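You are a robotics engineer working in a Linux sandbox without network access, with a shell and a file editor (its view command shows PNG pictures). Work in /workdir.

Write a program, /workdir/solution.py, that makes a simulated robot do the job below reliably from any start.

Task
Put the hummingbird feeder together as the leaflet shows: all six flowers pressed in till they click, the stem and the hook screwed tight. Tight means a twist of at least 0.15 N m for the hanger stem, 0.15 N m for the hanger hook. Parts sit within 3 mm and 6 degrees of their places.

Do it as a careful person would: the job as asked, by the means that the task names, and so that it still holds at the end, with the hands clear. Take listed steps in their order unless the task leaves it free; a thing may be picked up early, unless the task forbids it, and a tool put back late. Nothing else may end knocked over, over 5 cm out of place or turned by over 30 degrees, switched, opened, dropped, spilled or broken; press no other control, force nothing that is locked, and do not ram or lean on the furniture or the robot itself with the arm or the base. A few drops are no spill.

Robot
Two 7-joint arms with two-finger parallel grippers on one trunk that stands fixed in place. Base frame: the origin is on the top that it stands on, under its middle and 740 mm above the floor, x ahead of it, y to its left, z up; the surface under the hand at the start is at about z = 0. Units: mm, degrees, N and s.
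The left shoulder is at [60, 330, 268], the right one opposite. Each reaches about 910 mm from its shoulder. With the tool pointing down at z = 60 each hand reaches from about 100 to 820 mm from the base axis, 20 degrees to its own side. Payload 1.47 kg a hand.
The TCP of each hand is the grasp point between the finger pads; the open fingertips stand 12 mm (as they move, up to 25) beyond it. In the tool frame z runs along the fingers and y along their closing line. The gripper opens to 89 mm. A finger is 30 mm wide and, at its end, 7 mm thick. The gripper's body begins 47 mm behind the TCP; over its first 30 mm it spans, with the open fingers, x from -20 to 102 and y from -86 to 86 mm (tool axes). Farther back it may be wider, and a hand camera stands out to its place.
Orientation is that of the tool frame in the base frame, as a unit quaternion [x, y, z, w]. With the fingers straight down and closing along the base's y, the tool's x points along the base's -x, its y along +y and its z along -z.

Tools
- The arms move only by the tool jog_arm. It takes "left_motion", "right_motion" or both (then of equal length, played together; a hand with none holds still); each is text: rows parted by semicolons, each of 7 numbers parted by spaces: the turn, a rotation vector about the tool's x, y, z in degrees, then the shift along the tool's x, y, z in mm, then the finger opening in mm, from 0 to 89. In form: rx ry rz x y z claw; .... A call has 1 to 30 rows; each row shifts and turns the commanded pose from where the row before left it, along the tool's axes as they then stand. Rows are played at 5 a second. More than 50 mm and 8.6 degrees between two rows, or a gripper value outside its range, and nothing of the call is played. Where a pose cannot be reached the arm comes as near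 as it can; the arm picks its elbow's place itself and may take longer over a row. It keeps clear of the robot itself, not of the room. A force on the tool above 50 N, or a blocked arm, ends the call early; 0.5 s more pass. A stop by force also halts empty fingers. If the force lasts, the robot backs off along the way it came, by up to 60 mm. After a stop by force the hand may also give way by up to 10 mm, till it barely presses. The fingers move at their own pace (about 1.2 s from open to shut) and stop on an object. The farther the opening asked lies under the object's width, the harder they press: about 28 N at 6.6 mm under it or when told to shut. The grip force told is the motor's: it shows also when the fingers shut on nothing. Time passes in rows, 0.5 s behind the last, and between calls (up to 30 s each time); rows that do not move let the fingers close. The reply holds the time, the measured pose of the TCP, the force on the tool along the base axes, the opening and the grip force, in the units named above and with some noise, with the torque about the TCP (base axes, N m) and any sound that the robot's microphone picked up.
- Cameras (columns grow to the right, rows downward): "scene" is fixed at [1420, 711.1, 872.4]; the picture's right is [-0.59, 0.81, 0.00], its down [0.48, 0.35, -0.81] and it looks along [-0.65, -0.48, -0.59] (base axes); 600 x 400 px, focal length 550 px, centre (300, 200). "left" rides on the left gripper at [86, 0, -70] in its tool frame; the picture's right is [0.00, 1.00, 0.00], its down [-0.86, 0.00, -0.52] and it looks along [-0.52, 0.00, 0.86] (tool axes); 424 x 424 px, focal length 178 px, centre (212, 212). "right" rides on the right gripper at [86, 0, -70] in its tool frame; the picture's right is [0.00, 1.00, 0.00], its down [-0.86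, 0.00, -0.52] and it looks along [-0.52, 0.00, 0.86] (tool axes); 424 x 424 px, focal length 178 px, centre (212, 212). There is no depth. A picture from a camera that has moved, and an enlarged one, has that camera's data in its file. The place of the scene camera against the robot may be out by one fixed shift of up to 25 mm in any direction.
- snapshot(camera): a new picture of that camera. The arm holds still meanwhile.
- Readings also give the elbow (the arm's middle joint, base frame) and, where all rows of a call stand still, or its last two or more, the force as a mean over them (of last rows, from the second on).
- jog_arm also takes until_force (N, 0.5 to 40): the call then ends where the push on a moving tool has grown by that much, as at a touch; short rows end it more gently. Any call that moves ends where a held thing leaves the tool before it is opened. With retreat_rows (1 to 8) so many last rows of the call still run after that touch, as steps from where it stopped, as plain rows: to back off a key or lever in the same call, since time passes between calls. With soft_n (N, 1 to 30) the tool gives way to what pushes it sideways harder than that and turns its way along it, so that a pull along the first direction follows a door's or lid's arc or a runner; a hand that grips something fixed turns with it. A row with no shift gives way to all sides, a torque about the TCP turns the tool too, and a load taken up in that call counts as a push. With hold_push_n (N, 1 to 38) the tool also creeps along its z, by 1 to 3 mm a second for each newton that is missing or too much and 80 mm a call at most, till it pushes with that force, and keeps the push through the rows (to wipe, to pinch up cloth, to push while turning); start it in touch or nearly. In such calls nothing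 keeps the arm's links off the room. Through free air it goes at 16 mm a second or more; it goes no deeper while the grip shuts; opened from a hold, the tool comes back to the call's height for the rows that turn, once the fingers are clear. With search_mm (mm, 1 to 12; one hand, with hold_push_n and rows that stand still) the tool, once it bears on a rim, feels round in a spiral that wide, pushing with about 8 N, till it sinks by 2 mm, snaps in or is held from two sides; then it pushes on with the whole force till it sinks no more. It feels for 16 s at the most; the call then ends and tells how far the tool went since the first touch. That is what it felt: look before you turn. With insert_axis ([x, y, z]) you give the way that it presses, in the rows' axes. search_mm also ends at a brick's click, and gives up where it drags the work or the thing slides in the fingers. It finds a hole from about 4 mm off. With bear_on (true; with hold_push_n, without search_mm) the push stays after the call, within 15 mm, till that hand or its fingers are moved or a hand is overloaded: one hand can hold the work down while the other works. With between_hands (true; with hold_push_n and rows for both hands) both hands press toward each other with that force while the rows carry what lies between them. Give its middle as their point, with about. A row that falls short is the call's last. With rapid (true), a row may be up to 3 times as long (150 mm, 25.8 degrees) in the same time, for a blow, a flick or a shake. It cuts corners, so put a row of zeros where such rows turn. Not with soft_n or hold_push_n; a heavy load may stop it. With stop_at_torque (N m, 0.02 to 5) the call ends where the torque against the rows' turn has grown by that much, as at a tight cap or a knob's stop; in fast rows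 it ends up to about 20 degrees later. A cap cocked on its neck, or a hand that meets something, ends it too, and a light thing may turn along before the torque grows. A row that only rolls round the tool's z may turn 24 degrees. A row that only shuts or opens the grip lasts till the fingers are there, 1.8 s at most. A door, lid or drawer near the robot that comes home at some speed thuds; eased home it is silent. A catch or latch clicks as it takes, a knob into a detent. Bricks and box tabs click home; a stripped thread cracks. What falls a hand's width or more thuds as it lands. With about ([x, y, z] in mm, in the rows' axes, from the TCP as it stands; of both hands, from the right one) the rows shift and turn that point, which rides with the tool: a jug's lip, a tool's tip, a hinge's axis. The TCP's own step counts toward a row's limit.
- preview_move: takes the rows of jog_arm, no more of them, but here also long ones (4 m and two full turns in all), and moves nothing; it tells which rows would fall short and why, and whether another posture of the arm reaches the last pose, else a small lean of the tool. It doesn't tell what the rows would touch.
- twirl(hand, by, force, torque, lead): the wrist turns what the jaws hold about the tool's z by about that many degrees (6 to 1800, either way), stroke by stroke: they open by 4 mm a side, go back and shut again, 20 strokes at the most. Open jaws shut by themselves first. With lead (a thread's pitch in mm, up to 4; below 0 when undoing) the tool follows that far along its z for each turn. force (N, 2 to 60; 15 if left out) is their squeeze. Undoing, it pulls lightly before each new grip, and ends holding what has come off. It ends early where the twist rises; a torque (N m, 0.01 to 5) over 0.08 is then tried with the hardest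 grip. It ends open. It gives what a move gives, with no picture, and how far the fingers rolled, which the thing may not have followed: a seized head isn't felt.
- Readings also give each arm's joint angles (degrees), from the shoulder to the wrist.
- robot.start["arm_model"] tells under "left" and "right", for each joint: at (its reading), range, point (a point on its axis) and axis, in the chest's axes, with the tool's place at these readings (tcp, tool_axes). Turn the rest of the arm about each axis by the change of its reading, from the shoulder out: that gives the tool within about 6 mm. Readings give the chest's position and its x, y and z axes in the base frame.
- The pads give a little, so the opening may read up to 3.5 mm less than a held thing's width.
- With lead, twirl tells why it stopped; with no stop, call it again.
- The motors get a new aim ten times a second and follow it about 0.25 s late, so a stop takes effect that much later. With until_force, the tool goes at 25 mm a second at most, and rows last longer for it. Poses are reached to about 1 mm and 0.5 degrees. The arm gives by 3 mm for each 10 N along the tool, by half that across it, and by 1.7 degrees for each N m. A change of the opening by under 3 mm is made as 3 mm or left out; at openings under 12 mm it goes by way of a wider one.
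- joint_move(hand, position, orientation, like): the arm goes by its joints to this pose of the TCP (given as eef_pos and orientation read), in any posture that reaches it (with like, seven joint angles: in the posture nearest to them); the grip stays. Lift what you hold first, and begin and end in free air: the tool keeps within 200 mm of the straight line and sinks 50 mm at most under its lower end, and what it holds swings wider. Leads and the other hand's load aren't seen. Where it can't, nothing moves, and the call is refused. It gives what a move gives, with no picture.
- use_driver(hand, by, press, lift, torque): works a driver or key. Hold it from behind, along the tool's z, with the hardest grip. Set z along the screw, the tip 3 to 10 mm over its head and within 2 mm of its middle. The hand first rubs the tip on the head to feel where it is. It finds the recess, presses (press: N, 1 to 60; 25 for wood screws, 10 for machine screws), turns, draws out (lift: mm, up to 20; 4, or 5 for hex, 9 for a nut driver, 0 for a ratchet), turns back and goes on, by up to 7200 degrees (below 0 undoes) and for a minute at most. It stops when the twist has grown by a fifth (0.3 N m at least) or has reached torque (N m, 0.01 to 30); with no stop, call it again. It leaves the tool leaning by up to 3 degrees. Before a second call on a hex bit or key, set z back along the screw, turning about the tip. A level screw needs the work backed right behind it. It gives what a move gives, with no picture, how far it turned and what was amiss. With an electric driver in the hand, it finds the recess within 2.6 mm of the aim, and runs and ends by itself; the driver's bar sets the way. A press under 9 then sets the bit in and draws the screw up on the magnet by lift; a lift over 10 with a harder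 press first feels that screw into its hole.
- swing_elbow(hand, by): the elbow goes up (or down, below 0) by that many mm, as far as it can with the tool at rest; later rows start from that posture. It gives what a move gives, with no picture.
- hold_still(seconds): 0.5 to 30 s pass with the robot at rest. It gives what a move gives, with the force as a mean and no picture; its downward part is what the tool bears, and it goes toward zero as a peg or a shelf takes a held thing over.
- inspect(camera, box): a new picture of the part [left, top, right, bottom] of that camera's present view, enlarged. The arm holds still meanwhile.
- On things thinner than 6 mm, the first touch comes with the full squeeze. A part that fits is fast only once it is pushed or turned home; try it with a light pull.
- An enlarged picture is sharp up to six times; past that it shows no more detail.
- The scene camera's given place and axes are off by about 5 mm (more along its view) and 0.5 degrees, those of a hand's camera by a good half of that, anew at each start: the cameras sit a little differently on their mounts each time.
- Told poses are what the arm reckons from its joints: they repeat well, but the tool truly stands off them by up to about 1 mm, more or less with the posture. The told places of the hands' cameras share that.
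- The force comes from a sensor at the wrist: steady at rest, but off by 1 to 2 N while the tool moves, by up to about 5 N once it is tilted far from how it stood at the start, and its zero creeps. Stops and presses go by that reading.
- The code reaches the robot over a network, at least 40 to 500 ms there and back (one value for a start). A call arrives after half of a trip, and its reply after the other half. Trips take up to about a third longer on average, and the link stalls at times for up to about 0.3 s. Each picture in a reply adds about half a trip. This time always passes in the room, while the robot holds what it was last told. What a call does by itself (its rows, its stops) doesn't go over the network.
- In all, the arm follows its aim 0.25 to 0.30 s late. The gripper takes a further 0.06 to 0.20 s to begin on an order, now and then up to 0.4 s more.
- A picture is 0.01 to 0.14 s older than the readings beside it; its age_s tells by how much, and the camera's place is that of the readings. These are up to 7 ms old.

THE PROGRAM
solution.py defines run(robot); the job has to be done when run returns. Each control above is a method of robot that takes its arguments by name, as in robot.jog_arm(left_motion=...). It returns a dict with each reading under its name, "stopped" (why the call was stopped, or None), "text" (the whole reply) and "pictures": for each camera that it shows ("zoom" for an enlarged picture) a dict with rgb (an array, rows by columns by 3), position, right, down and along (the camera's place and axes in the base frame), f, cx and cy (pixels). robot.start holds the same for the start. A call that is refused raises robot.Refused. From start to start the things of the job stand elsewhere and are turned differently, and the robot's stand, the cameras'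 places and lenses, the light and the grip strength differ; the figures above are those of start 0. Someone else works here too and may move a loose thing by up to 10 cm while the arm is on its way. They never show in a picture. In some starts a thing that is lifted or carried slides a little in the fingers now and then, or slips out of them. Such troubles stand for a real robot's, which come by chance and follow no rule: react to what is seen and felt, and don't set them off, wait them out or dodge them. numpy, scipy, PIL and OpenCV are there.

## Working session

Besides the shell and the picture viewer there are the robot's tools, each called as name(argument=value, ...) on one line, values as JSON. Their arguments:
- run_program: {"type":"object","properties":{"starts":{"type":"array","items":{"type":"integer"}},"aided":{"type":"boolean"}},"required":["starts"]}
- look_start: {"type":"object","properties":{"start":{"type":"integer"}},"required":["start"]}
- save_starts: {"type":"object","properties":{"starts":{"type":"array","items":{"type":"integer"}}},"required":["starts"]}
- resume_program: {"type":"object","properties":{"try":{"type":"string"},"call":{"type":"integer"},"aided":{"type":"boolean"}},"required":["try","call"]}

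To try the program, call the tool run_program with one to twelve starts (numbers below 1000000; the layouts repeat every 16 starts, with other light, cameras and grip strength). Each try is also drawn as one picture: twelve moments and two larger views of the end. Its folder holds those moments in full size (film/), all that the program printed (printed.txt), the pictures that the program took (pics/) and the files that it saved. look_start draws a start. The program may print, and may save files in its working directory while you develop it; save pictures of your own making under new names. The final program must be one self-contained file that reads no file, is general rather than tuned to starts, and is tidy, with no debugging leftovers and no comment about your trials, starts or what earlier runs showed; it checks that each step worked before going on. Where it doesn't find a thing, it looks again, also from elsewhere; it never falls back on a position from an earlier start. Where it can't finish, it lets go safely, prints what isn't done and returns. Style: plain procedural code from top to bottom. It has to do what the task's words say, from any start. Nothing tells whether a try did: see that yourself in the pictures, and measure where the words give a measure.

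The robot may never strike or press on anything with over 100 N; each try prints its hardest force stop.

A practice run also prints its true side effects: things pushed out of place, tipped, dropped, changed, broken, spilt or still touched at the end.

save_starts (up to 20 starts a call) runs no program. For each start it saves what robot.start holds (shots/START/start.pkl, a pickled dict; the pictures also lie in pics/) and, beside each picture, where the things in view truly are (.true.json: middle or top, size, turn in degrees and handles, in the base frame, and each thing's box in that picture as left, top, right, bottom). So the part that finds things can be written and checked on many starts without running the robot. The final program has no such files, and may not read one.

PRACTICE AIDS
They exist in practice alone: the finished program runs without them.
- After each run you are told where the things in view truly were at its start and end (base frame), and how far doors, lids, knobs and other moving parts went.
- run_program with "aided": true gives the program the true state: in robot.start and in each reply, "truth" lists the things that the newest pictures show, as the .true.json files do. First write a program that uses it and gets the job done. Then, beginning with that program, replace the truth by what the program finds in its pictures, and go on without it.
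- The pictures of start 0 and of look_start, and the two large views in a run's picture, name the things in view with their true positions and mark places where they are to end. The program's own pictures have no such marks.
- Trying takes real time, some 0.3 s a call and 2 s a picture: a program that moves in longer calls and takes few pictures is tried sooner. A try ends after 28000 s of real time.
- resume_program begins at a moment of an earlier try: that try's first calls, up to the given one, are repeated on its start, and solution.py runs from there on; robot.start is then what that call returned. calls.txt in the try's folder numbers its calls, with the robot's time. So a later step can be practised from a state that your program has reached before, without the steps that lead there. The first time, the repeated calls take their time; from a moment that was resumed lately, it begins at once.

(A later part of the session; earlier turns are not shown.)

```bash
cd /workdir; cat src/k_steps.py src/x_dev.py; cat ed.py dbg.py
```

```text
# ---------------------------------------------------------------- the steps of the leaflet

def on_feeder(height):
    """The point on the feeder's axis at a height above its foot."""
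    return known("cover")[0]["pose"][:3, 3] + UP * (height - COVER_FOOT)


def put_cover_on():
    if not known("cover"):
        survey()
    cover, dish = known("cover")[0], known("dish")[0]
    set_claw("right", 89)
    locate("right", cover)
    calibrate("right", cover)
    state.setdefault("cover's place", cover["pose"][:3, 3])
    if span(cover["pose"][:3, 3], dish["pose"][:3, 3]) < 150:
        fetch([cover], [pose(state["cover's place"] + 6 * UP)])
        raise RuntimeError("the cover had to be taken off the dish first")
    locate("right", dish)
    foot = dish["pose"][:3, 3]
    targets = [pose(foot + COVER_FOOT * UP)]
    hand = fetch([cover], targets)
    present(hand, targets)
    feel_in(hand, foot + DISH_STUD * UP - 8 * UP, DISH_STUD - COVER_FOOT - 4, DISH_STUD - COVER_FOOT - 11, 4)
    find_stud(hand, foot + DISH_STUD * UP)
    remember("cover", upright(carried(hand)), True)
    let_go(hand)


def set_flowers():
    for hand in [hand for hand in HANDS if hand not in state["calibrated"]]:
        set_claw(hand, 89)
        locate(hand, known("cover")[0])
        calibrate(hand, known("cover")[0])
    for _ in range(10):
        set_claw("left", 89)
        holes = open_holes("left")
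        if len(known("flower", True)) == 6:
            return
        if not holes:
            raise RuntimeError("no hole of the cover is seen open")
        flowers = sorted(find("flower"), key=lambda part: span(middle_of(part), on_feeder(0)))
        targets = [pose(hole - 6.5 * UP) for hole in sorted(holes, key=lambda hole: -span(hole, shoulder("left")))]
        hand = fetch(flowers, targets)
        hole = present(hand, targets)[:3, 3] + 4.3 * UP
        view = prepared(close_up(hand, hole, 70), "cover", hole)
        seen = [at_height(view, pixel, hole[2]) for pixel in view["marks"]]
        seen = [place for place in seen if span(place, hole) < 8]
        if not seen:
            raise RuntimeError("the hole is not to be seen in its place")
        feel_in(hand, seen[0] + 2.2 * UP, 6, 3.5, 7)
        let_go(hand)
    raise RuntimeError("the flowers do not stay in their holes")


def press_flowers():
    set_claw("right", 0)
    open_holes("right")
    if len(known("flower", True)) < 6:
        set_flowers()
        open_holes("right")
    if len(known("flower", True)) < 6:
        raise RuntimeError("not all six flowers are seen in their holes")
    seated = on_feeder(PLATE_TOP + 14.5 + finger_reach(0))[2]
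    for count, flower in enumerate(known("flower", True)):
        before = on_feeder(0)
        if count:
            locate("right", known("cover")[0])
        if span(before, on_feeder(0)) > 20:
            raise RuntimeError("the feeder has been moved")
        above = pose([*flower["pose"][:2, 3], seated + 15], aim(bearing(before - shoulder("right"))))
        travel("right", above)
        for force in (18, 28, 39):
            slide("right", UP * (seated - 25 - state["aimed"]["right"][2, 3]), 3, until_force=force)
            if "snap" in state["reading"]["text"]:
                break
        if abs(tool("right")[2, 3] - seated) > 3.5:
            raise RuntimeError("a flower does not go down into its hole")


def screw_stem_on():
    axis = screw_part_on("stem", DISH_STUD, STEM_FOOT)
    rest_on("right", axis, MOAT_FOOT, 15)
    twist("right", axis, 110, 8, push=12.5)
    slide("right", 75 * UP, 15)


def put_moat_on():
    set_claw("left", 89)
    locate("left", known("cover")[0])
    targets = [pose(on_feeder(MOAT_FOOT))]
    hand = fetch(find("moat"), targets)
    present(hand, targets)
    stem = known("stem", True)[0]
    T = refine([portrait(hand, stem)], "stem", stem["pose"], STANDING)
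    top = apply(T, (STEM_STUD - STEM_FOOT) * UP)
    feel_in(hand, top, 13, 10)
    slide(hand, -(STEM_STUD - MOAT_FOOT - 9) * UP, 4, until_force=9)
    T = carried(hand)
    if T[2, 3] > on_feeder(MOAT_FOOT + 3)[2]:
        raise RuntimeError("the moat does not go down to the stem's collar")
    remember("moat", upright(T), True)
    let_go(hand)


def screw_hook_on():
    axis = screw_part_on("hook", STEM_STUD, HOOK_FOOT)
    rest_on("right", axis, HOOK_TOP, 0)
    slide("right", 30 * UP, 15)


def screw_part_on(kind, stud_height, foot_height):
    """Fetch a part and screw it down on its stud, or go on with it if it is already there; return its axis."""
    set_claw("right", 89)
    locate("right", known("cover")[0])
    if known(kind, True):
        axis, part = on_feeder(0), known(kind, True)[0]
        part["pose"] = part["pose"] @ pose(R=turn(60 * UP))
        set_claw("right", 42)
        travel("right", pose(on_feeder(foot_height + GRIPS[kind][0][0] + 12), aim(bearing(part["pose"][:3, 0]) % 180 - 60)))
    else:
        targets = [pose(on_feeder(stud_height))]
        hand = fetch(find(kind), targets)
        present(hand, targets, 120)
        axis = start_thread(hand, find_stud(hand, on_feeder(stud_height), (known("stem", True) or [None])[0]))
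        state["held"][hand] = None
        part = remember(kind, pose(on_feeder(foot_height)), True)
    screw_tight("right", part, axis)
    return axis


# ---------------------------------------------------------------- the job

def free_hands():
    """Put down whatever a hand still holds, and take both hands clear."""
    for hand in HANDS:
        if not holds(hand):
            state["held"][hand] = None
            if read(hand, "grip_width") > state["claw"][hand] + 1.5:
                set_claw(hand, read(hand, "grip_width") + 12)
    for hand in sorted(HANDS, key=holds):
        if holds(hand):
            kind = state["held"][hand]["kind"]
            set_down(hand, [state["cover's place"]] if kind == "cover" else free_places(kind))
        park(hand)


def lower_and_let_go():
    """The last resort for a part that no place was found for: straight down until it rests, then off."""
    for hand in filter(holds, HANDS):
        slide(hand, -tool(hand)[2, 3] * UP, 5, until_force=3)
        let_go(hand, 100 * UP)


def attempt(step, tries):
    """Try a step until it works, with free hands and a new look round after trouble."""
    for count in range(tries):
        try:
            if count:
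                free_hands()
            if count % 2 == 0 and count:
                survey()
            step()
            return True
        except Exception as trouble:
            print(f"Trouble: {trouble}.")
    return False


def begin(robot):
    start = robot.start
    state.update({"robot": robot, "reading": start, "chest": np.array(start["chest position"], float),
                  "fixtures": {}, "parts": [], "failed grasps": [], "unclear": [], "calibrated": set()})
    state["arms"] = {hand: {key: np.array(value, float) for key, value in start["arm_model"][hand].items()} for hand in HANDS}
    state["aimed"] = {hand: tool(hand) for hand in HANDS}
    state["claw"] = {hand: 89.0 for hand in HANDS}
    state["held"] = {hand: None for hand in HANDS}
    state["mount"] = {hand: np.zeros(6) for hand in HANDS}
    state["white"] = {hand: np.ones(3) for hand in HANDS}


STEPS = [(survey, 2, "find the parts"), (put_cover_on, 6, "put the cover on"), (set_flowers, 16, "set the flowers in their holes"),
         (press_flowers, 4, "press the flowers in"), (screw_stem_on, 8, "screw the stem tight"),
         (put_moat_on, 8, "put the moat on"), (screw_hook_on, 10, "screw the hook tight")]


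def run(robot):
    begin(robot)
    undone = list(STEPS)
    while undone and attempt(*undone[0][:2]):
        undone.pop(0)
    if not attempt(free_hands, 2):
        attempt(lower_and_let_go, 1)
    print("Not done: " + ", ".join(text for _, _, text in undone) + "." if undone else "The feeder is put together.")

# ======== dev only
import pickle, os, traceback, time as _time
from PIL import Image
np.set_printoptions(precision=1, suppress=True, linewidth=220)
DEV = dict(n=0, calls=0, truth={}, depth=0, pics=[], maxtries=None, views=[])
_print = print
def print(*a, **k):
    if DEV.get('quiet'): return
    with open('log.txt', 'a') as f: _print(*a, file=f)
    if str(a[0]).startswith(('Trouble', 'Not', 'The', 'undone')): _print(now_(), *a)
def pp(T): return '%s tilt %.1f' % (np.round(T[:3, 3], 1).tolist(), angle(T[:3, 2], UP))
def now_(): return '[c%d t%.0f]' % (DEV['calls'], state['reading']['time'])
_command = command
def command(name, **a):
    DEV['calls'] += 1
    r = _command(name, **a)
    if r.get('truth'):
        DEV['truth'] = r['truth']
        for t in r['truth']:
            if 'leaflet' in t['name'] and np.abs(np.array(t['centre']) - DEV.setdefault('leaf', t['centre'])).max() > 1.5:
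                DEV['leaf'] = t['centre']; print('The leaflet moved', t['centre'], t['yaw'])
    if r.get('stopped') and DEV.get('loud', True):
        h = 'left' if 'left_motion' in a or a.get('hand') == 'left' else 'right'
        print('     stop', now_(), r['stopped'][:22], 'torque' if 'torque' in r['stopped'] else 'force' if 'force on the tool changed' in r['stopped'] else r['stopped'][22:], tool(h)[:3, 3], 'F', r[h + '_force'], 'Tz', r[h + '_ft_torque'][2])
    if name == 'hold_still' and a['seconds'] == 0.5: print('      Tz', r['right_ft_torque'][2], 'Fz', r['right_force'][2], 'z %.1f' % tool('right')[2, 3], 'j7', r['right_joint angles'][6])
    if 'heard' in r.get('text', ''): print('     ', now_(), [l for l in r['text'].split('\n') if 'heard' in l])
    return r
def truth_near(kind, p):
    c = [t for t in DEV['truth'] if kind in t['name']]
    if not c: return ''
    t = min(c, key=lambda t: np.linalg.norm(np.array(t['centre']) - p))
    return ' TRUE d=%s tilt %s' % (p - t['centre'], t['tilt'])
def overlay(v, kind, T):
    im = np.clip(v['rgb'], 0, 255).astype(np.uint8)
    if T is not None:
        for q in np.round(outline(v, SHAPES[kind], T)[1]).astype(int): im[q[1]-1:q[1]+1, q[0]-1:q[0]+1] = (0, 0, 255)
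    for q in np.round(v.get('marks', [])).astype(int): im[max(q[1]-2,0):q[1]+2, max(q[0]-2,0):q[0]+2] = (0, 255, 255)
    return im
def keep(tag, views, kind, T, T0=None):
    DEV['n'] += 1
    Image.fromarray(np.hstack([overlay(v, kind, T) for v in views])).save('d%03d_%s.jpg' % (DEV['n'], tag), quality=88)
    with open('views.pkl', 'ab') as f:
        pickle.dump((DEV['n'], tag, kind, T0, T, [{k: (np.clip(x, 0, 255).round().astype(np.uint8) if k == 'rgb' else x) for k, x in v.items() if k not in ('tint', 'mask', 'hidden')} for v in views], [dict(p) for p in state['parts']], DEV['truth']), f)
_refine = refine
def refine(views, kind, T, *a, **k):
    out = _refine(views, kind, T, *a, **k); DEV['last'] = (views, kind, T, out); return out
def traced(name, after=None):
    f = globals()[name]
    def g(*a, **k):
        DEV['last'] = None; t0 = _time.process_time()
        try: out = f(*a, **k)
        except RuntimeError as e:
            if DEV.get('last') and after and not getattr(e, 'kept', 0):
                v, kind, T0, T = DEV['last']; keep('FAIL_' + name, v, kind, T, T0); e.kept = 1
                print('  ', now_(), name, 'FAILED', 'd%03d' % DEV['n'], 'agree %.2f' % agreement(v, kind, T))
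            raise
        text = after(out, *a) if after else ''
        if text is not None: print('  ', now_(), name, text, ('cpu %.0f' % (_time.process_time() - t0)) if _time.process_time() - t0 > 6 else '')
        return out
    g.__name__ = name; globals()[name] = g
def fitted_(tag, T=None):
    if not DEV.get('last'): return 'nothing'
    v, kind, T0, T1 = DEV['last']; T = T1 if T is None else T; keep(tag + '_' + kind, v, kind, T, T0)
    return 'd%03d %s %s agree %.2f moved %s' % (DEV['n'], kind, pp(T), agreement(v, kind, T), T[:3, 3] - T0[:3, 3])
def _exam(out, hand, colour, point):
    p = state['parts'][-1]
    if DEV.get('last') and p is not DEV.get('lastpart') and not p['fitted'] and span(middle_of(p), point) < 70:
        DEV['lastpart'] = p; v = DEV['last'][0]; keep('exam_' + p['kind'], v, p['kind'], p['pose'])
        return 'd%03d %s %s agree %.2f' % (DEV['n'], p['kind'], pp(p['pose']), agreement(v, p['kind'], p['pose'])) + truth_near(p['kind'], middle_of(p))
    if DEV.get('last'): keep('exam_none', DEV['last'][0], 'flower', None)
    return 'NOTHING at %s d%03d' % (point, DEV['n'])
def _held(out, hand, *a):
    h = state['held'][hand]; T = tool(hand) @ h['pose']; v, kind, T0, _ = DEV['last']; keep('held_' + kind, v, kind, T, T0)
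    return 'd%03d %s agree %.2f shift(tool) %s axis change %.1f w %.1f' % (DEV['n'], kind, agreement(v, kind, T), tool(hand)[:3, :3].T @ (T[:3, 3] - T0[:3, 3]), angle(T[:3, 2], T0[:3, 2]), read(hand, 'grip_width')) + truth_near(kind, apply(T, MIDDLES[kind]))
def _stock(hand, view, centre, f=take_stock):
    keep('stock', [view], 'flower', None); return f(hand, view, centre)
take_stock = _stock
traced('survey', lambda out: str({k: (T[:2, 3].tolist(), round(bearing(T[:3, 0]))) for k, T in state['fixtures'].items()}) + str([(p['kind'], p['pose'][:2, 3].round().tolist()) for p in state['parts']]))
traced('locate', lambda out, h, p: h + ' ' + fitted_('locate') + truth_near(p['kind'], middle_of(p)))
traced('calibrate', lambda out, h, p: '%s %s ' % (h, np.round(state['mount'][h], 2).tolist()) + fitted_('cal'))
traced('examine', _exam)
traced('measure_held', _held)
traced('pick', lambda out, h, p, g: '%s %s w %.1f hd %.0f tl %.0f ' % (h, g[3], read(h, 'grip_width'), heading_of(tool(h)), angle(tool(h)[:3, 2], -UP)) + fitted_('pick'))
traced('find_stud', lambda out, *a: fitted_('stud'))
traced('lower', lambda out, h, p, *a: '%s depth %.1f hd %.0f tl %.0f' % (p, out, heading_of(tool(h)), angle(tool(h)[:3, 2], -UP)))
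traced('borne', lambda out, h: '%.2f z %.1f j7 %.0f' % (out, tool(h)[2, 3], read(h, 'joint angles')[6]))
traced('twist', lambda out, h, ax, by, *a: None if by < 5 else 'by %.0f z %.1f j7 %.0f F %s T %s w %.1f' % (by, tool(h)[2, 3], read(h, 'joint angles')[6], read(h, 'force'), state['reading'][h + '_ft_torque'], read(h, 'grip_width')))
traced('open_holes', lambda out, h: 'open %d filled %s' % (len(out), len(known('flower', True))))
def yaws():
    if not DEV['truth']: return ''
    r = command('snapshot', camera='scene'); y = {t['name'].split()[1]: t['yaw'] for t in r['truth']}
    return 'dish %s stem rel %s hook rel %s' % (y.get('dish'), wrap(y.get('dish', np.nan) - y.get('stem', np.nan)), wrap(y.get('stem', np.nan) - y.get('hook', np.nan)))
traced('rest_on', lambda out, h, *a: 'z %.1f %s' % (tool(h)[2, 3], yaws()))
traced('screw_stem_on', lambda out: yaws())
traced('hand_over'); traced('set_down'); traced('tighten', lambda out, *a: str(out) + ' ' + yaws())
STEPS = [(globals()[s.__name__], n, t) for s, n, t in STEPS]
_attempt = attempt
_free = free_hands
def free_hands():
    DEV['k'] = DEV.get('k', 0) + 1
    with open('state_free%d.pkl' % DEV['k'], 'wb') as f: pickle.dump((DEV['calls'], {k: v for k, v in state.items() if k != 'robot'}, state['robot'].start['pictures']), f)
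    print('   ', now_(), 'free_hands', DEV['k']); return _free()
def attempt(step, tries):
    print('==', now_(), step.__name__)
    with open('state_%s.pkl' % step.__name__, 'wb') as f: pickle.dump((DEV['calls'], {k: v for k, v in state.items() if k != 'robot'}, state['robot'].start['pictures']), f)
    def wrapped():
        try: step()
        except RuntimeError: raise
        except Exception: print('The crash', traceback.format_exc()); raise
    return _attempt(wrapped, min(tries, DEV['maxtries'] or tries))
def resume_at(robot, folder, name):
    calls, st, pictures = pickle.load(open('/workdir/runs/%s/state_%s.pkl' % (folder, name), 'rb'))
    state.update(st, robot=robot); robot.start = dict(robot.start, pictures=pictures); DEV['calls'] = calls
    undone = STEPS[[s[0].__name__ for s in STEPS].index(name):]
    while undone and attempt(*undone[0][:2]): undone.pop(0)
    attempt(free_hands, 2); print('undone', [s[2] for s in undone])
import re
def sub(f,old,new,n=1):
    p='/workdir/src/'+f; s=open(p).read(); assert old in s,(f,old[:60]); open(p,'w').write(s.replace(old,new) if n==0 else s.replace(old,new,n))
def fun(f,name,new):
    p='/workdir/src/'+f; s=open(p).read(); m=re.search(r'^(@cache\n)?def %s\(.*?(?=\n\n\n|\Z)'%name,s,re.S|re.M); assert m,name
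    tail=s[m.end():] or '\n'
    open(p,'w').write(s[:m.start()]+new.strip('\n')+tail if new else s[:m.start()].rstrip('\n')+tail)
exec(open('/workdir/off.py').read())
def at(run,name):
    calls,st,pics=pickle.load(open(f'/workdir/runs/{run}/state_{name}.pkl','rb')); state.clear(); state.update(st); return calls
def picview(path,hand):
    j=json.load(open(path[:-4]+'.json')); rgb=cv2.GaussianBlur(np.array(Image.open(path).convert('RGB'),np.float32),(0,0),.7)
    return dict(hand=hand,rgb=rgb,f=j['f'],centre=np.array([j['cx'],j['cy']])-.5,origin=np.array(j['position']),axes=np.array([j['right'],j['down'],j['along']]))
def survey_views(run):
    fs=[f for f in sorted(glob.glob(f'/workdir/runs/{run}/pics/*.png')) if '/000_' not in f and ('left' in f or 'right' in f)][:4]
    return [picview(f,'left' if 'left' in f else 'right') for f in fs]
```

```bash
cd /workdir; tail -70 runs/037_start125/log.txt | cut -c1-220; echo; cat runs/038_start125/log.txt | cut -c1-200 | tail -40; cat e.py
```

```text
   [c535 t869] measure_held d035 stem agree 0.86 shift(tool) [-0.7 -0.7  0. ] axis change 0.4 w 19.5 TRUE d=[ 0.1  0.9 -0.5] tilt 30 
   [c537 t874] hand_over  
   [c540 t878] measure_held d036 stem agree 0.92 shift(tool) [-0.   0.1 -0. ] axis change 0.2 w 19.5 TRUE d=[-1.2  0.1 -1.2] tilt 0 
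   [c541 t878] find_stud d037 stud [603.1, -153.4, 59.8] tilt 0.0 agree 0.76 moved [1.  0.9 0. ] 
   [c544 t884] borne 0.00 z 147.7 j7 -149 
     stop [c546 t887] stopped in row 5 (righ force [ 603.  -153.2  140.2] F [-0.5, -0.4, 0.2] Tz 0.01
   [c546 t887] lower [ 603.1 -153.4   59.8] depth 2.6 hd 169 tl 0 
   [c548 t896] twist by 300 z 139.0 j7 134 F [-3.6 -1.   6. ] T [0.02, 0.05, 0.03] w 19.5 
   [c550 t900] borne -0.20 z 144.5 j7 134 
   [c554 t911] borne -0.10 z 148.6 j7 -134 
   [c556 t914] lower [ 603.1 -153.4   59.8] depth 3.5 hd 152 tl 0 
   [c558 t924] twist by 300 z 137.8 j7 147 F [-2.6 -1.1  7. ] T [0.03, 0.04, 0.03] w 19.5 
   [c560 t927] borne -0.20 z 142.0 j7 148 
   [c564 t939] borne -0.10 z 147.3 j7 -132 
   [c566 t942] lower [ 604.4 -153.4   59.8] depth 4.9 hd 151 tl 0 
   [c568 t951] twist by 300 z 136.9 j7 149 F [-0.8 -2.   4.7] T [0.07, 0.04, 0.03] w 19.5 
   [c570 t954] borne -0.10 z 141.3 j7 149 
   [c574 t966] borne 0.10 z 149.5 j7 -132 
   [c576 t968] lower [ 603.1 -152.1   59.8] depth 6.0 hd 150 tl 0 
   [c578 t978] twist by 300 z 136.1 j7 148 F [-0.9  1.1  3.3] T [0.04, 0.0, 0.03] w 19.5 
   [c580 t981] borne -0.50 z 140.6 j7 148 
   [c584 t992] borne -0.10 z 148.2 j7 -132 
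   [c586 t995] lower [ 601.8 -153.4   59.8] depth 5.5 hd 149 tl 1 
   [c588 t1005] twist by 300 z 135.2 j7 148 F [-2.5  0.6  4. ] T [-0.04, -0.02, 0.02] w 19.5 
   [c590 t1009] borne -0.40 z 140.9 j7 148 
   [c594 t1020] borne 0.00 z 148.8 j7 -131 
   [c596 t1023] lower [ 603.1 -154.7   59.8] depth 4.9 hd 147 tl 0 
   [c598 t1033] twist by 300 z 134.8 j7 148 F [-0.5 -0.5  2.6] T [0.14, 0.04, 0.13] w 19.1 
   [c600 t1037] borne -0.40 z 142.1 j7 149 
   [c604 t1048] borne -0.30 z 149.8 j7 -130 
   [c606 t1051] lower [ 604.7 -151.9   59.8] depth 6.1 hd 147 tl 0 
   [c608 t1061] twist by 300 z 134.7 j7 148 F [-1.7 -1.2  3.6] T [0.07, 0.08, -0.08] w 19.1 
   [c610 t1065] borne -0.10 z 141.1 j7 148 
   [c614 t1076] borne 0.00 z 148.4 j7 -129 
   [c616 t1079] lower [ 601.6 -151.9   59.8] depth 5.1 hd 145 tl 0 
   [c618 t1088] twist by 300 z 134.5 j7 148 F [-0.2  0.1  0. ] T [0.03, -0.02, 0.0] w 19.1 
   [c620 t1091] borne -0.30 z 141.8 j7 148 
   [c624 t1103] borne -0.10 z 149.3 j7 -129 
   [c626 t1106] lower [ 601.6 -155.    59.8] depth 5.6 hd 144 tl 0 
   [c628 t1116] twist by 300 z 134.3 j7 148 F [-1.9  0.8  2.6] T [0.09, -0.04, 0.0] w 19.1 
   [c630 t1120] borne -0.20 z 141.4 j7 149 
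   [c634 t1131] borne 0.10 z 148.6 j7 -129 
   [c636 t1134] lower [ 604.7 -155.    59.8] depth 5.0 hd 143 tl 0 
   [c638 t1144] twist by 300 z 134.3 j7 149 F [-0.1 -0.3  0. ] T [0.02, -0.03, 0.0] w 19.1 
   [c640 t1147] borne -0.20 z 141.8 j7 149 
Trouble: the thread of the stem does not catch.
    [c640 t1147] free_hands 6
     stop [c644 t1155] stopped in row 2 (righ force [435.8 140.2 129.9] F [-1.0, -1.6, -0.1] Tz 0.01
   [c646 t1159] set_down  
   [c658 t1180] survey {'board': ([568.0, 166.0], -1), 'leaflet': ([356.0, -180.0], 0)}[('dish', [417.0, 134.0]), ('cover', [417.0, 134.0]), ('flower', [471.0, 135.0]), ('flower', [444.0, 181.0]), ('flower', [391.0, 181.
   [c662 t1186] locate right d038 cover [427.8, 132.7, 27.0] tilt 0.0 agree 0.91 moved [-0.1  0.1  0. ] TRUE d=[  0.8  -1.3 -14.2] tilt 0 
   [c670 t1200] examine NOTHING at [342.6 140.9  22. ] d040 
   [c674 t1210] examine d041 stem [426.9, 136.1, 62.3] tilt 11.8 agree 0.82 TRUE d=[  1.3 -10.1  -2.7] tilt 0 
   [c676 t1216] examine NOTHING at [310.6 149.8  22. ] d041 
   [c681 t1224] examine NOTHING at [432.3 164.   22. ] d042 
   [c687 t1236] examine NOTHING at [571.2 120.4  22. ] d043 
   [c691 t1245] pick FAILED d044 agree 0.49
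Trouble: the stem is no longer where it was.
    [c691 t1245] free_hands 7
   [c696 t1254] locate right d045 cover [427.5, 133.1, 27.0] tilt 0.0 agree 0.89 moved [ 0.1 -0.2  0. ] TRUE d=[  0.5  -0.9 -14.2] tilt 0 
   [c704 t1268] examine NOTHING at [342.6 141.2  22. ] d047 
   [c708 t1280] examine d048 stem [427.2, 135.8, 62.6] tilt 10.3 agree 0.83 TRUE d=[ 1.2 -9.  -2. ] tilt 0 
   [c710 t1285] examine NOTHING at [309.3 150.4  22. ] d048 
   [c715 t1293] examine NOTHING at [569.5 121.   22. ] d049 
     stop [c721 t1306] stopped in row 5 (righ force [430.1 114.4 173.1] F [-1.3, 0.4, 0.1] Tz 0.01
   [c723 t1309] pick FAILED d050 agree 0.58
Trouble: the right hand did not get hold of the stem.
== [c723 t1309] free_hands
    [c723 t1309] free_hands 8
undone ['screw the stem tight', 'put the moat on', 'screw the hook tight']

def run(robot):
    _print(robot.start['text'])
    for k in range(2):
        r = robot.hold_still(seconds=0.6); _print(r['text'][-900:] if k == 0 else (r['right_force'], r['right_eef_pos']))
    r = robot.hold_still(seconds=2); _print(r['right_force'])
    r = robot.jog_arm(right_motion='0 0 0 0 0 -10 9; 0 0 0 0 0 -10 9; 0 0 0 0 0 0 9; 0 0 0 0 0 0 9; 0 0 0 0 0 0 9'); _print(r['right_force'], r['right_eef_pos'])
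    r = robot.hold_still(seconds=2); _print(r['right_force'], r['right_ft_torque'], r['left_force'])
    r = robot.snapshot(camera='scene'); _print([(t['name'], t['centre']) for t in r['truth'] if 'dish' in t['name'] or 'stem' in t['name']])cat: runs/038_start125/log.txt: No such file or directory
```

```bash
cd /workdir; for r in runs/035_* runs/032_*; do echo $r; grep -A4 -E "find_stud.*" $r/log.txt | grep -E "borne|twist|lower" | cut -c1-150; grep -E "borne" $r/log.txt | cut -c1-100; done 2>/dev/null | head -230
```

```text
runs/035_start111
== [c48 t82] set_flowers
   [c335 t561] borne -0.60 z 146.6 j7 -150 
   [c337 t564] lower [ 537.3 -184.2   60. ] depth 3.2 hd 168 tl 0 
   [c339 t573] twist by 300 z 138.1 j7 144 F [-1.   0.7  3.4] T [0.02, 0.05, 0.03] w 19.7 
   [c546 t951] borne -0.40 z 216.6 j7 -150 
   [c548 t954] lower [ 538.4 -177.6  164.7] depth 1.6 hd 168 tl 0 
   [c550 t963] twist by 300 z 208.5 j7 149 F [ 0.7 -1.3  3.9] T [-0.09, 0.11, 0.01] w 4.9 
   [c335 t561] borne -0.60 z 146.6 j7 -150 
   [c341 t576] borne -3.70 z 142.6 j7 144 
   [c546 t951] borne -0.40 z 216.6 j7 -150 
   [c552 t966] borne -4.90 z 212.1 j7 149 
runs/035_start112
== [c48 t83] set_flowers
   [c368 t632] borne -1.10 z 148.1 j7 -147 
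   [c370 t635] lower [558.    3.6  59.9] depth 2.7 hd -175 tl 1 
   [c372 t644] twist by 300 z 137.6 j7 132 F [-0.9  0.6  4.1] T [0.09, -0.04, 0.02] w 19.1 
   [c489 t870] borne -0.50 z 216.1 j7 -149 
   [c491 t873] lower [559.5  12.4 164.6] depth 2.9 hd -175 tl 1 
   [c493 t882] twist by 300 z 207.1 j7 135 F [1.4 0.  4.4] T [-0.06, 0.09, 0.03] w 4.7 
   [c368 t632] borne -1.10 z 148.1 j7 -147 
   [c374 t647] borne -3.90 z 142.3 j7 133 
   [c489 t870] borne -0.50 z 216.1 j7 -149 
   [c495 t885] borne -4.80 z 210.5 j7 135 
runs/035_start113
== [c48 t81] set_flowers
   [c326 t552] borne -1.00 z 147.0 j7 -149 
   [c328 t555] lower [599.8 -90.4  60.2] depth 3.2 hd 174 tl 0 
   [c330 t564] twist by 300 z 138.4 j7 132 F [-1.4  1.5  3.2] T [-0.1, -0.03, 0.0] w 19.6 
   [c470 t849] borne -0.20 z 216.2 j7 -149 
   [c472 t852] lower [601.7 -86.  164.9] depth 1.0 hd 174 tl 1 
   [c474 t861] twist by 300 z 209.7 j7 138 F [-1.4 -1.   3.9] T [0.08, -0.02, 0.0] w 4.8 
   [c326 t552] borne -1.00 z 147.0 j7 -149 
   [c332 t568] borne -3.60 z 143.5 j7 132 
   [c470 t849] borne -0.20 z 216.2 j7 -149 
   [c476 t864] borne -4.70 z 214.4 j7 138 
runs/035_start114
== [c48 t73] set_flowers
   [c360 t554] borne -0.80 z 147.7 j7 -148 
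   [c362 t557] lower [580.7 -36.9  60. ] depth 1.2 hd 180 tl 0 
   [c364 t566] twist by 300 z 139.9 j7 132 F [-3.6 -2.5  5.7] T [0.18, -0.1, 0.03] w 19.6 
   [c360 t554] borne -0.80 z 147.7 j7 -148 
   [c366 t569] borne -3.40 z 145.0 j7 132 
runs/035_start115
== [c48 t78] set_flowers
   [c331 t523] borne -1.40 z 147.1 j7 -148 
   [c333 t526] lower [ 649.5 -140.7   60. ] depth 3.5 hd 169 tl 0 
   [c335 t535] twist by 300 z 137.3 j7 131 F [-1.8 -0.6  3.8] T [-0.04, -0.06, 0.0] w 19.7 
   [c331 t523] borne -1.40 z 147.1 j7 -148 
   [c337 t538] borne -4.00 z 141.7 j7 131 
runs/035_start116
== [c48 t84] set_flowers
   [c323 t562] borne -1.60 z 147.1 j7 -148 
   [c325 t565] lower [ 630.1 -172.7   60. ] depth 2.2 hd 162 tl 0 
   [c327 t575] twist by 300 z 139.0 j7 131 F [-0.4 -0.9  2.4] T [0.07, 0.06, 0.02] w 19.6 
   [c436 t794] borne -1.10 z 216.5 j7 -149 
   [c438 t797] lower [ 635.3 -170.6  164.7] depth 1.7 hd 163 tl 1 
   [c440 t806] twist by 300 z 208.7 j7 134 F [-0.1 -1.3  4. ] T [0.08, 0.05, 0.0] w 4.8 
   [c323 t562] borne -1.60 z 147.1 j7 -148 
   [c329 t578] borne -4.70 z 143.3 j7 131 
   [c436 t794] borne -1.10 z 216.5 j7 -149 
   [c442 t810] borne -5.40 z 212.5 j7 135 
runs/035_start117
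== [c46 t76] set_flowers
   [c490 t802] borne -0.90 z 147.2 j7 -150 
   [c492 t804] lower [ 490.2 -114.2   60. ] depth 2.7 hd 177 tl 1 
   [c494 t814] twist by 300 z 137.5 j7 147 F [ 0.3 -0.3  3.1] T [-0.03, 0.15, 0.01] w 19.2 
   [c603 t1023] borne -0.40 z 216.2 j7 -150 
   [c605 t1026] lower [ 492.9 -110.3  164.7] depth 2.6 hd 177 tl 0 
   [c607 t1035] twist by 300 z 207.9 j7 149 F [-2.4 -0.1  5.4] T [-0.06, 0.21, 0.02] w 4.8 
   [c490 t802] borne -0.90 z 147.2 j7 -150 
   [c496 t817] borne -4.00 z 142.2 j7 147 
   [c603 t1023] borne -0.40 z 216.2 j7 -150 
   [c609 t1038] borne -4.70 z 211.5 j7 149 
runs/035_start120
== [c48 t81] set_flowers
   [c331 t530] borne -1.40 z 147.7 j7 -150 
   [c333 t532] lower [564.7 -69.8  60.3] depth 3.6 hd 179 tl 1 
   [c335 t542] twist by 300 z 138.0 j7 132 F [-0.1  0.2  3. ] T [0.11, 0.11, 0.02] w 19.6 
   [c448 t760] borne -0.60 z 216.3 j7 -149 
   [c450 t762] lower [567.7 -60.1 165. ] depth 0.7 hd 179 tl 0 
   [c452 t771] twist by 300 z 210.0 j7 140 F [1.6 0.8 3.2] T [-0.02, 0.12, 0.01] w 4.9 
   [c331 t530] borne -1.40 z 147.7 j7 -150 
   [c337 t545] borne -4.50 z 142.5 j7 132 
   [c448 t760] borne -0.60 z 216.3 j7 -149 
   [c454 t775] borne -4.90 z 214.4 j7 140 
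runs/035_start121
== [c48 t78] set_flowers
   [c325 t524] borne -1.00 z 147.0 j7 -149 
   [c327 t526] lower [ 591.8 -139.9   60. ] depth 3.0 hd 170 tl 0 
   [c329 t536] twist by 300 z 138.1 j7 134 F [-0.2 -0.4  3.9] T [0.02, 0.15, 0.02] w 19.2 
   [c436 t745] borne -0.60 z 216.4 j7 -149 
   [c438 t748] lower [ 595.4 -137.4  164.7] depth 1.9 hd 171 tl 1 
   [c440 t757] twist by 300 z 208.7 j7 140 F [-1.9 -2.2  4.7] T [0.02, 0.13, 0.02] w 4.8 
   [c325 t524] borne -1.00 z 147.0 j7 -149 
   [c331 t539] borne -3.90 z 141.8 j7 134 
   [c436 t745] borne -0.60 z 216.4 j7 -149 
   [c442 t760] borne -4.70 z 212.5 j7 141 
runs/035_start125
== [c48 t71] set_flowers
   [c330 t512] borne -0.90 z 147.1 j7 -148 
   [c332 t515] lower [ 603.3 -153.6   59.9] depth 3.7 hd 170 tl 1 
   [c334 t524] twist by 300 z 137.4 j7 134 F [0.5 0.7 3.5] T [-0.01, 0.08, 0.02] w 19.5 
   [c441 t728] borne -0.30 z 216.2 j7 -149 
   [c443 t730] lower [ 607.4 -146.7  164.5] depth 1.6 hd 169 tl 0 
   [c445 t739] twist by 300 z 208.4 j7 140 F [-1.4 -0.8  4.6] T [-0.03, 0.08, 0.02] w 4.7 
   [c330 t512] borne -0.90 z 147.1 j7 -148 
   [c336 t527] borne -3.90 z 141.9 j7 134 
   [c441 t728] borne -0.30 z 216.2 j7 -149 
   [c447 t742] borne -4.30 z 212.0 j7 140 
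runs/035_start126
== [c48 t74] set_flowers
   [c362 t562] borne -0.80 z 147.7 j7 -148 
   [c364 t564] lower [ 611.4 -130.3   59.8] depth 2.5 hd 170 tl 1 
   [c366 t574] twist by 300 z 138.9 j7 133 F [1.1 1.8 3.7] T [0.0, 0.12, -0.01] w 19.3 
   [c472 t770] borne -0.10 z 215.8 j7 -149 
   [c474 t772] lower [ 616.4 -121.4  164.5] depth -1.8 hd 172 tl 0 
   [c476 t781] twist by 300 z 211.7 j7 136 F [-1.7  1.   5.1] T [0.1, 0.02, 0.02] w 4.8 
   [c362 t562] borne -0.80 z 147.7 j7 -148 
   [c368 t577] borne -3.50 z 143.2 j7 133 
   [c472 t770] borne -0.10 z 215.8 j7 -149 
   [c478 t784] borne -4.20 z 215.7 j7 136 
runs/035_start127
== [c48 t73] set_flowers
   [c338 t496] borne -1.40 z 147.4 j7 -150 
   [c340 t498] lower [ 537.1 -185.3   60. ] depth 3.6 hd 168 tl 1 
   [c342 t507] twist by 300 z 137.7 j7 144 F [-3.5 -0.9  5.8] T [-0.05, -0.02, 0.0] w 19.6 
   [c481 t756] borne -0.90 z 216.3 j7 -150 
   [c483 t758] lower [ 540.4 -183.6  164.7] depth 1.7 hd 167 tl 1 
   [c485 t767] twist by 300 z 208.9 j7 148 F [0.  1.2 2.6] T [-0.24, -0.12, 0.01] w 4.8 
   [c338 t496] borne -1.40 z 147.4 j7 -150 
   [c344 t510] borne -4.00 z 141.9 j7 144 
   [c481 t756] borne -0.90 z 216.3 j7 -150 
   [c487 t770] borne -5.50 z 212.4 j7 148 
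runs/032_start100
== [c81 t119] set_flowers
runs/032_start101
== [c52 t82] set_flowers
   [c328 t503] borne -1.20 z 147.7 j7 -150 
   [c330 t506] lower [ 494.1 -112.2   60. ] depth 3.2 hd 177 tl 1 
   [c332 t515] twist by 300 z 138.2 j7 146 F [-1.1  2.   2.8] T [-0.07, 0.04, 0.04] w 19.6 
   [c469 t792] borne -0.70 z 216.8 j7 -149 
   [c471 t795] lower [ 498.3 -107.2  164.7] depth 1.7 hd 176 tl 1 
   [c473 t804] twist by 300 z 208.8 j7 150 F [-2.1  0.7  3.4] T [-0.03, -0.08, 0.03] w 4.8 
   [c328 t503] borne -1.20 z 147.7 j7 -150 
   [c334 t518] borne -4.30 z 141.8 j7 146 
   [c469 t792] borne -0.70 z 216.8 j7 -149 
   [c475 t807] borne -5.00 z 213.0 j7 150 
runs/032_start102
== [c48 t80] set_flowers
   [c370 t614] borne -1.30 z 147.4 j7 -149 
   [c372 t617] lower [ 536.9 -103.5   60. ] depth 3.0 hd 176 tl 0 
   [c374 t626] twist by 300 z 137.6 j7 140 F [-0.8 -2.5  3.7] T [0.09, -0.05, -0.01] w 19.6 
   [c520 t918] borne -0.90 z 216.2 j7 -149 
   [c522 t921] lower [541.7 -91.2 164.7] depth 0.8 hd 177 tl 0 
   [c524 t930] twist by 300 z 209.1 j7 146 F [-0.7 -1.3  4.4] T [-0.14, 0.25, 0.01] w 4.8 
   [c370 t614] borne -1.30 z 147.4 j7 -149 
   [c376 t630] borne -4.30 z 143.8 j7 140 
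   [c520 t918] borne -0.90 z 216.2 j7 -149 
   [c526 t934] borne -5.20 z 212.8 j7 146 
runs/032_start103
== [c84 t142] set_flowers
   [c427 t722] borne -0.70 z 147.2 j7 -148 
   [c429 t725] lower [ 604. -146.   60.] depth 2.7 hd 170 tl 1 
   [c431 t734] twist by 300 z 137.9 j7 134 F [-1.9  1.   4.1] T [-0.07, -0.07, 0.02] w 19.0 
   [c555 t973] borne -0.50 z 216.3 j7 -149 
   [c557 t975] lower [ 611.2 -135.6  164.7] depth 1.4 hd 170 tl 1 
   [c559 t985] twist by 300 z 208.7 j7 138 F [1.2 0.7 3.3] T [-0.01, -0.01, 0.02] w 4.8 
   [c427 t722] borne -0.70 z 147.2 j7 -148 
   [c433 t738] borne -3.50 z 142.7 j7 134 
   [c555 t973] borne -0.50 z 216.3 j7 -149 
   [c561 t988] borne -4.70 z 213.4 j7 138 
runs/032_start104
== [c48 t71] set_flowers
   [c327 t471] borne -1.70 z 146.8 j7 -149 
   [c329 t473] lower [561.9 -68.3  59.9] depth 3.6 hd 179 tl 1 
   [c331 t482] twist by 300 z 137.3 j7 134 F [-2.2 -0.9  4.5] T [0.05, 0.06, 0.02] w 19.6 
   [c437 t669] borne -1.10 z 217.4 j7 -149 
   [c439 t672] lower [565.9 -58.6 164.6] depth 1.4 hd -180 tl 2 
   [c441 t680] twist by 300 z 209.5 j7 138 F [1.8 0.  2.7] T [-0.05, 0.21, 0.02] w 4.8 
   [c327 t471] borne -1.70 z 146.8 j7 -149 
   [c333 t485] borne -4.50 z 142.2 j7 134 
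   [c437 t669] borne -1.10 z 217.4 j7 -149 
   [c443 t684] borne -5.50 z 213.1 j7 138 
runs/032_start106
== [c51 t73] set_flowers
   [c394 t572] borne -1.50 z 147.1 j7 -149 
   [c396 t575] lower [503.9 -44.1  59.7] depth 3.5 hd -176 tl 1 
   [c398 t584] twist by 300 z 137.6 j7 141 F [-0.6  0.3  5. ] T [-0.08, 0.22, 0.04] w 19.5 
   [c504 t783] borne -0.60 z 216.1 j7 -150 
   [c506 t785] lower [507.4 -38.5 164.4] depth 0.8 hd -177 tl 0 
   [c508 t794] twist by 300 z 209.1 j7 146 F [2.7 1.9 3.1] T [-0.1, 0.2, 0.04] w 4.8 
   [c394 t572] borne -1.50 z 147.1 j7 -149 
   [c400 t587] borne -4.30 z 141.3 j7 141 
   [c504 t783] borne -0.60 z 216.1 j7 -150 
   [c510 t797] borne -4.80 z 213.4 j7 145 
runs/032_start107
== [c84 t151] set_flowers
   [c387 t681] borne -0.50 z 149.7 j7 -148 
   [c389 t684] lower [525.  -33.2  59.9] depth 3.1 hd -177 tl 0 
   [c391 t694] twist by 300 z 140.6 j7 138 F [-2.2 -2.3  6.2] T [-0.02, 0.02, 0.01] w 19.3 
   [c540 t995] borne 0.10 z 217.2 j7 -149 
   [c542 t998] lower [528.4 -25.8 164.6] depth 1.6 hd -177 tl 1 
   [c544 t1008] twist by 300 z 209.2 j7 142 F [0.9 2.2 4.8] T [-0.21, 0.1, 0.02] w 4.9 
   [c387 t681] borne -0.50 z 149.7 j7 -148 
   [c393 t697] borne -3.20 z 145.7 j7 138 
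   [c540 t995] borne 0.10 z 217.2 j7 -149 
   [c546 t1011] borne -3.90 z 212.7 j7 142 
runs/032_start108
== [c46 t69] set_flowers
   [c329 t461] borne -1.60 z 147.5 j7 -149 
   [c331 t464] lower [ 514.1 -105.    59.9] depth 3.0 hd 177 tl 1 
   [c333 t472] twist by 300 z 138.0 j7 145 F [-1.6 -1.1  4.5] T [-0.02, -0.04, 0.03] w 19.6 
   [c445 t672] borne -0.70 z 215.7 j7 -149 
   [c447 t674] lower [ 517.9 -102.9  164.6] depth 2.5 hd 177 tl 0 
   [c449 t683] twist by 300 z 208.2 j7 148 F [-1.8 -1.4  4.6] T [-0.08, 0.03, 0.03] w 4.8 
   [c329 t461] borne -1.60 z 147.5 j7 -149 
   [c335 t476] borne -4.30 z 142.4 j7 145 
   [c445 t672] borne -0.70 z 215.7 j7 -149 
   [c451 t686] borne -4.90 z 211.9 j7 148 
runs/032_start109
== [c48 t88] set_flowers
runs/032_start110
== [c80 t130] set_flowers
   [c383 t655] borne -0.90 z 146.9 j7 -148 
   [c385 t658] lower [ 609.2 -129.9   59.7] depth 3.9 hd 171 tl 1 
   [c387 t668] twist by 300 z 136.4 j7 133 F [-0.3  0.6  3.8] T [0.0, 0.02, 0.04] w 19.3 
   [c564 t1022] borne 0.10 z 215.1 j7 -149 
   [c566 t1025] lower [ 615.5 -120.   164.4] depth 4.1 hd 172 tl 1 
   [c568 t1034] twist by 300 z 205.3 j7 138 F [-1.9 -1.   4.3] T [0.13, -0.26, 0.01] w 4.8 
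```

```bash
cd /workdir; cat runs/038_start125/printed.txt | cut -c1-400 | head -60; head -60 runs/037_start125/log.txt | cut -c1-200
```

```text
time: 899.7
left_eef_pos: [330.5, 519.9, 300.1]
left_orientation: [0.953, 0.303, -0.001, 0.0]
left_force: [-0.1, 0.5, 0.3]
left_mean force: [-0.08, 0.47, 0.25]
left_ft_torque: [-0.06, -0.03, -0.01]
left_grip_width: 31.2
left_finger_force: 0.0
left_joint angles: [-35.2, -29.0, 0.1, 132.2, 0.0, 76.9, 0.2]
left_elbow: [-19.0, 274.9, 550.0]
right_eef_pos: [602.9, -152.9, 144.5]
right_orientation: [-0.416, 0.909, 0.001, -0.002]
right_force: [-0.2, -0.1, -0.2]
right_mean force: [-0.14, -0.17, -0.16]
right_ft_torque: [0.02, -0.03, 0.0]
right_grip_width: 19.5
right_finger_force: 27.3
right_joint angles: [52.8, 30.3, -41.8, 98.5, 23.0, 60.2, 134.0]
right_elbow: [197.9, -205.9, 501.1]
chest position: [-0.1, 0.1, 268.0]
chest axes: [[1.0, 0.0, -0.0001], [0.0, 1.0, 0.0], [0.0001, 0.0, 1.0]]
time: 901.0
left_eef_pos: [330.5, 519.9, 300.1]
left_orientation: [0.953, 0.303, -0.001, 0.0]
left_force: [0.0, 0.5, 0.2]
left_mean force: [-0.09, 0.48, 0.26]
left_ft_torque: [-0.06, -0.02, -0.01]
left_grip_width: 31.2
left_finger_force: 0.0
left_joint angles: [-35.2, -29.0, 0.1, 132.2, 0.0, 76.9, 0.2]
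left_elbow: [-19.0, 274.9, 550.0]
right_eef_pos: [602.9, -152.9, 144.5]
right_orientation: [-0.416, 0.909, 0.001, -0.002]
right_force: [-0.2, -0.2, -0.2]
right_mean force: [-0.16, -0.15, -0.17]
right_ft_torque: [0.04, -0.03, 0.0]
right_grip_width: 19.5
right_finger_force: 27.6
right_joint angles: [52.8, 30.3, -41.8, 98.5, 23.0, 60.2, 134.0]
right_elbow: [197.9, -205.9, 501.1]
chest position: [-0.1, 0.1, 268.0]
chest axes: [[1.0, 0.0, -0.0001], [0.0, 1.0, 0.0], [0.0001, 0.0, 1.0]]
([-0.1, -0.2, -0.3], [602.9, -152.9, 144.5])
[-0.2, -0.1, -0.2]
[-0.1, -0.3, -0.3] [603.3, -152.9, 164.2]
[-0.1, -0.2, -0.3] [0.03, -0.01, 0.0] [-0.1, 0.5, 0.3]
[('feeder dish', [604.0, -152.0, 55.0]), ('hanger stem', [604.0, -152.0, 138.0])]
   [c309 t474] locate right d001 cover [603.3, -154.5, 27.1] tilt 0.0 agree 0.97 moved [0. 0. 0.] TRUE d=[ 0.3 -0.5 -4.2] tilt 0 
   [c322 t500] pick right (73.3, 0, 0, 16) w 19.5 hd 37 tl 0 d003 stem [497.1, 78.1, 8.2] tilt 0.3 agree 0.80 moved [-0.2 -0.1  0. ] 
   [c333 t516] examine d005 stem [514.9, 94.7, 21.3] tilt 87.8 agree 0.73 TRUE d=[ 0.4 -0.1 -1.5] tilt 88 
   [c342 t534] pick left (19, 12, 0, 11) w 55.0 hd -27 tl 11 d006 moat [725.9, 85.3, 10.4] tilt 2.5 agree 0.94 moved [ 0.6  0.  -0.2] 
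== [c346 t542] screw_stem_on
   [c350 t545] locate right d007 cover [602.8, -154.0, 27.1] tilt 0.0 agree 0.98 moved [0. 0. 0.] TRUE d=[-0.2  0.  -4.2] tilt 0 
   [c358 t559] examine d009 stem [514.4, 94.9, 21.3] tilt 87.8 agree 0.71 TRUE d=[-0.1  0.1 -1.6] tilt 88 
   [c366 t574] examine d010 hook [526.0, 169.1, 21.9] tilt 101.9 agree 0.79 TRUE d=[-0.7  0.7 -1.6] tilt 101 
   [c370 t581] examine d011 moat [573.8, 85.5, 16.4] tilt 18.8 agree 0.97 TRUE d=[-0.   0.6 -1.4] tilt 19 
     stop [c376 t592] stopped in row 9 (left force [527.5  96.5  53.5] F [0.4, -0.2, 0.8] Tz -0.01
   [c378 t595] pick FAILED d012 agree 0.71
Trouble: the left hand did not get hold of the stem.
    [c378 t595] free_hands 1
   [c384 t602] locate right d013 cover [603.2, -154.2, 27.1] tilt 0.0 agree 0.98 moved [0. 0. 0.] TRUE d=[ 0.2 -0.2 -4.2] tilt 0 
   [c392 t617] examine d015 stem [514.6, 94.7, 21.0] tilt 87.8 agree 0.74 TRUE d=[-0.9 -0.1 -1.9] tilt 88 
     stop [c398 t631] stopped in row 10 (lef force [581.6 156.9  53. ] F [-0.3, 0.6, 1.6] Tz -0.02
   [c400 t634] pick FAILED d016 agree 0.73
Trouble: the left hand did not get hold of the stem.
    [c400 t634] free_hands 2
   [c413 t655] survey {'board': ([568.0, 164.0], 0), 'leaflet': ([356.0, -178.0], 0)}[('dish', [605.0, -147.0]), ('cover', [606.0, -147.0]), ('flower', [660.0, -146.0]), ('flower', [633.0, -100.0]), (
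   [c417 t660] locate right d017 cover [601.9, -154.0, 27.1] tilt 0.0 agree 0.96 moved [-0.  0. -0.] TRUE d=[-1.1 -0.  -4.2] tilt 0 
   [c425 t674] examine d019 stem [514.3, 94.6, 21.3] tilt 87.9 agree 0.80 TRUE d=[-1.2 -0.2 -1.7] tilt 88 
     stop [c433 t691] stopped in row 5 (left  hand): the held thing left the tool; the commanded pose is now the measured one [569.7 138.9  90. ] F [-0.2, 0.2, 0.3] Tz -0.01
   [c433 t691] pick FAILED d020 agree 0.79
Trouble: the stem has slipped out of the left hand.
    [c433 t691] free_hands 3
   [c439 t698] locate right d021 cover [602.2, -154.3, 27.0] tilt 0.0 agree 0.97 moved [-0.  0. -0.] TRUE d=[-0.8 -0.3 -4.2] tilt 0 
   [c447 t712] examine d023 stem [520.3, 103.8, 21.4] tilt 87.2 agree 0.81 TRUE d=[-1.  -0.3 -1. ] tilt 87 
     stop [c453 t726] stopped in row 9 (left force [569.6 148.   53.1] F [0.0, 0.2, 0.3] Tz -0.01
   [c455 t728] pick FAILED d024 agree 0.75
Trouble: the left hand did not get hold of the stem.
    [c455 t728] free_hands 4
   [c468 t749] survey {'board': ([568.0, 164.0], -1), 'leaflet': ([356.0, -176.0], 0)}[('dish', [602.0, -157.0]), ('cover', [602.0, -157.0]), ('flower', [656.0, -157.0]), ('flower', [629.0, -111.0]), 
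   [c472 t755] locate right d025 cover [602.7, -153.7, 27.1] tilt 0.0 agree 0.98 moved [-0.  0.  0.] TRUE d=[-0.3  0.3 -4.2] tilt 0 
   [c480 t770] examine d027 stem [520.3, 103.9, 21.4] tilt 87.5 agree 0.81 TRUE d=[-0.1  0.2 -1.1] tilt 87 
   [c488 t788] pick left None w 13.3 hd -40 tl 0 d028 stem [520.8, 103.7, 21.4] tilt 87.5 agree 0.75 moved [ 0.6 -0.2 -0. ] 
     stop [c492 t795] stopped in row 8 (left force [421.7 149.8  52. ] F [0.2, 0.0, 0.9] Tz -0.01
   [c494 t798] set_down  
Trouble: the stem had to be taken out into the open first.
    [c494 t798] free_hands 5
   [c500 t807] locate right d029 cover [602.2, -154.3, 27.0] tilt 0.0 agree 0.97 moved [-0.  0. -0.] TRUE d=[-0.8 -0.3 -4.2] tilt 0 
   [c512 t829] examine d031 stem [438.3, 134.5, 21.9] tilt 92.4 agree 0.80 TRUE d=[-0.2 -0.  -1.5] tilt 92 
   [c520 t847] pick left (7, -96, 0, 6) w 25.7 hd -116 tl 4 d032 stem [438.5, 134.8, 21.6] tilt 92.2 agree 0.74 moved [ 0.2  0.3 -0.2] 
   [c521 t847] measure_held d033 stem agree 0.85 shift(tool) [-0.   0.1  0.2] axis change 0.3 w 25.7 TRUE d=[ 0.6  0.2 -1.4] tilt 92 
   [c527 t860] measure_held d034 stem agree 0.88 shift(tool) [-0.1 -0.1  0.1] axis change 0.1 w 25.7 TRUE d=[ 0.6 -1.7  0.2] tilt 30 
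   [c535 t869] measure_held d035 stem agree 0.86 shift(tool) [-0.7 -0.7  0. ] axis change 0.4 w 19.5 TRUE d=[ 0.1  0.9 -0.5] tilt 30 
   [c537 t874] hand_over  
   [c540 t878] measure_held d036 stem agree 0.92 shift(tool) [-0.   0.1 -0. ] axis change 0.2 w 19.5 TRUE d=[-1.2  0.1 -1.2] tilt 0 
   [c541 t878] find_stud d037 stud [603.1, -153.4, 59.8] tilt 0.0 agree 0.76 moved [1.  0.9 0. ] 
   [c544 t884] borne 0.00 z 147.7 j7 -149 
     stop [c546 t887] stopped in row 5 (righ force [ 603.  -153.2  140.2] F [-0.5, -0.4, 0.2] Tz 0.01
   [c546 t887] lower [ 603.1 -153.4   59.8] depth 2.6 hd 169 tl 0 
   [c548 t896] twist by 300 z 139.0 j7 134 F [-3.6 -1.   6. ] T [0.02, 0.05, 0.03] w 19.5 
   [c550 t900] borne -0.20 z 144.5 j7 134 
   [c554 t911] borne -0.10 z 148.6 j7 -134 
   [c556 t914] lower [ 603.1 -153.4   59.8] depth 3.5 hd 152 tl 0 
   [c558 t924] twist by 300 z 137.8 j7 147 F [-2.6 -1.1  7. ] T [0.03, 0.04, 0.03] w 19.5 
   [c560 t927] borne -0.20 z 142.0 j7 148 
   [c564 t939] borne -0.10 z 147.3 j7 -132 
   [c566 t942] lower [ 604.4 -153.4   59.8] depth 4.9 hd 151 tl 0 
```

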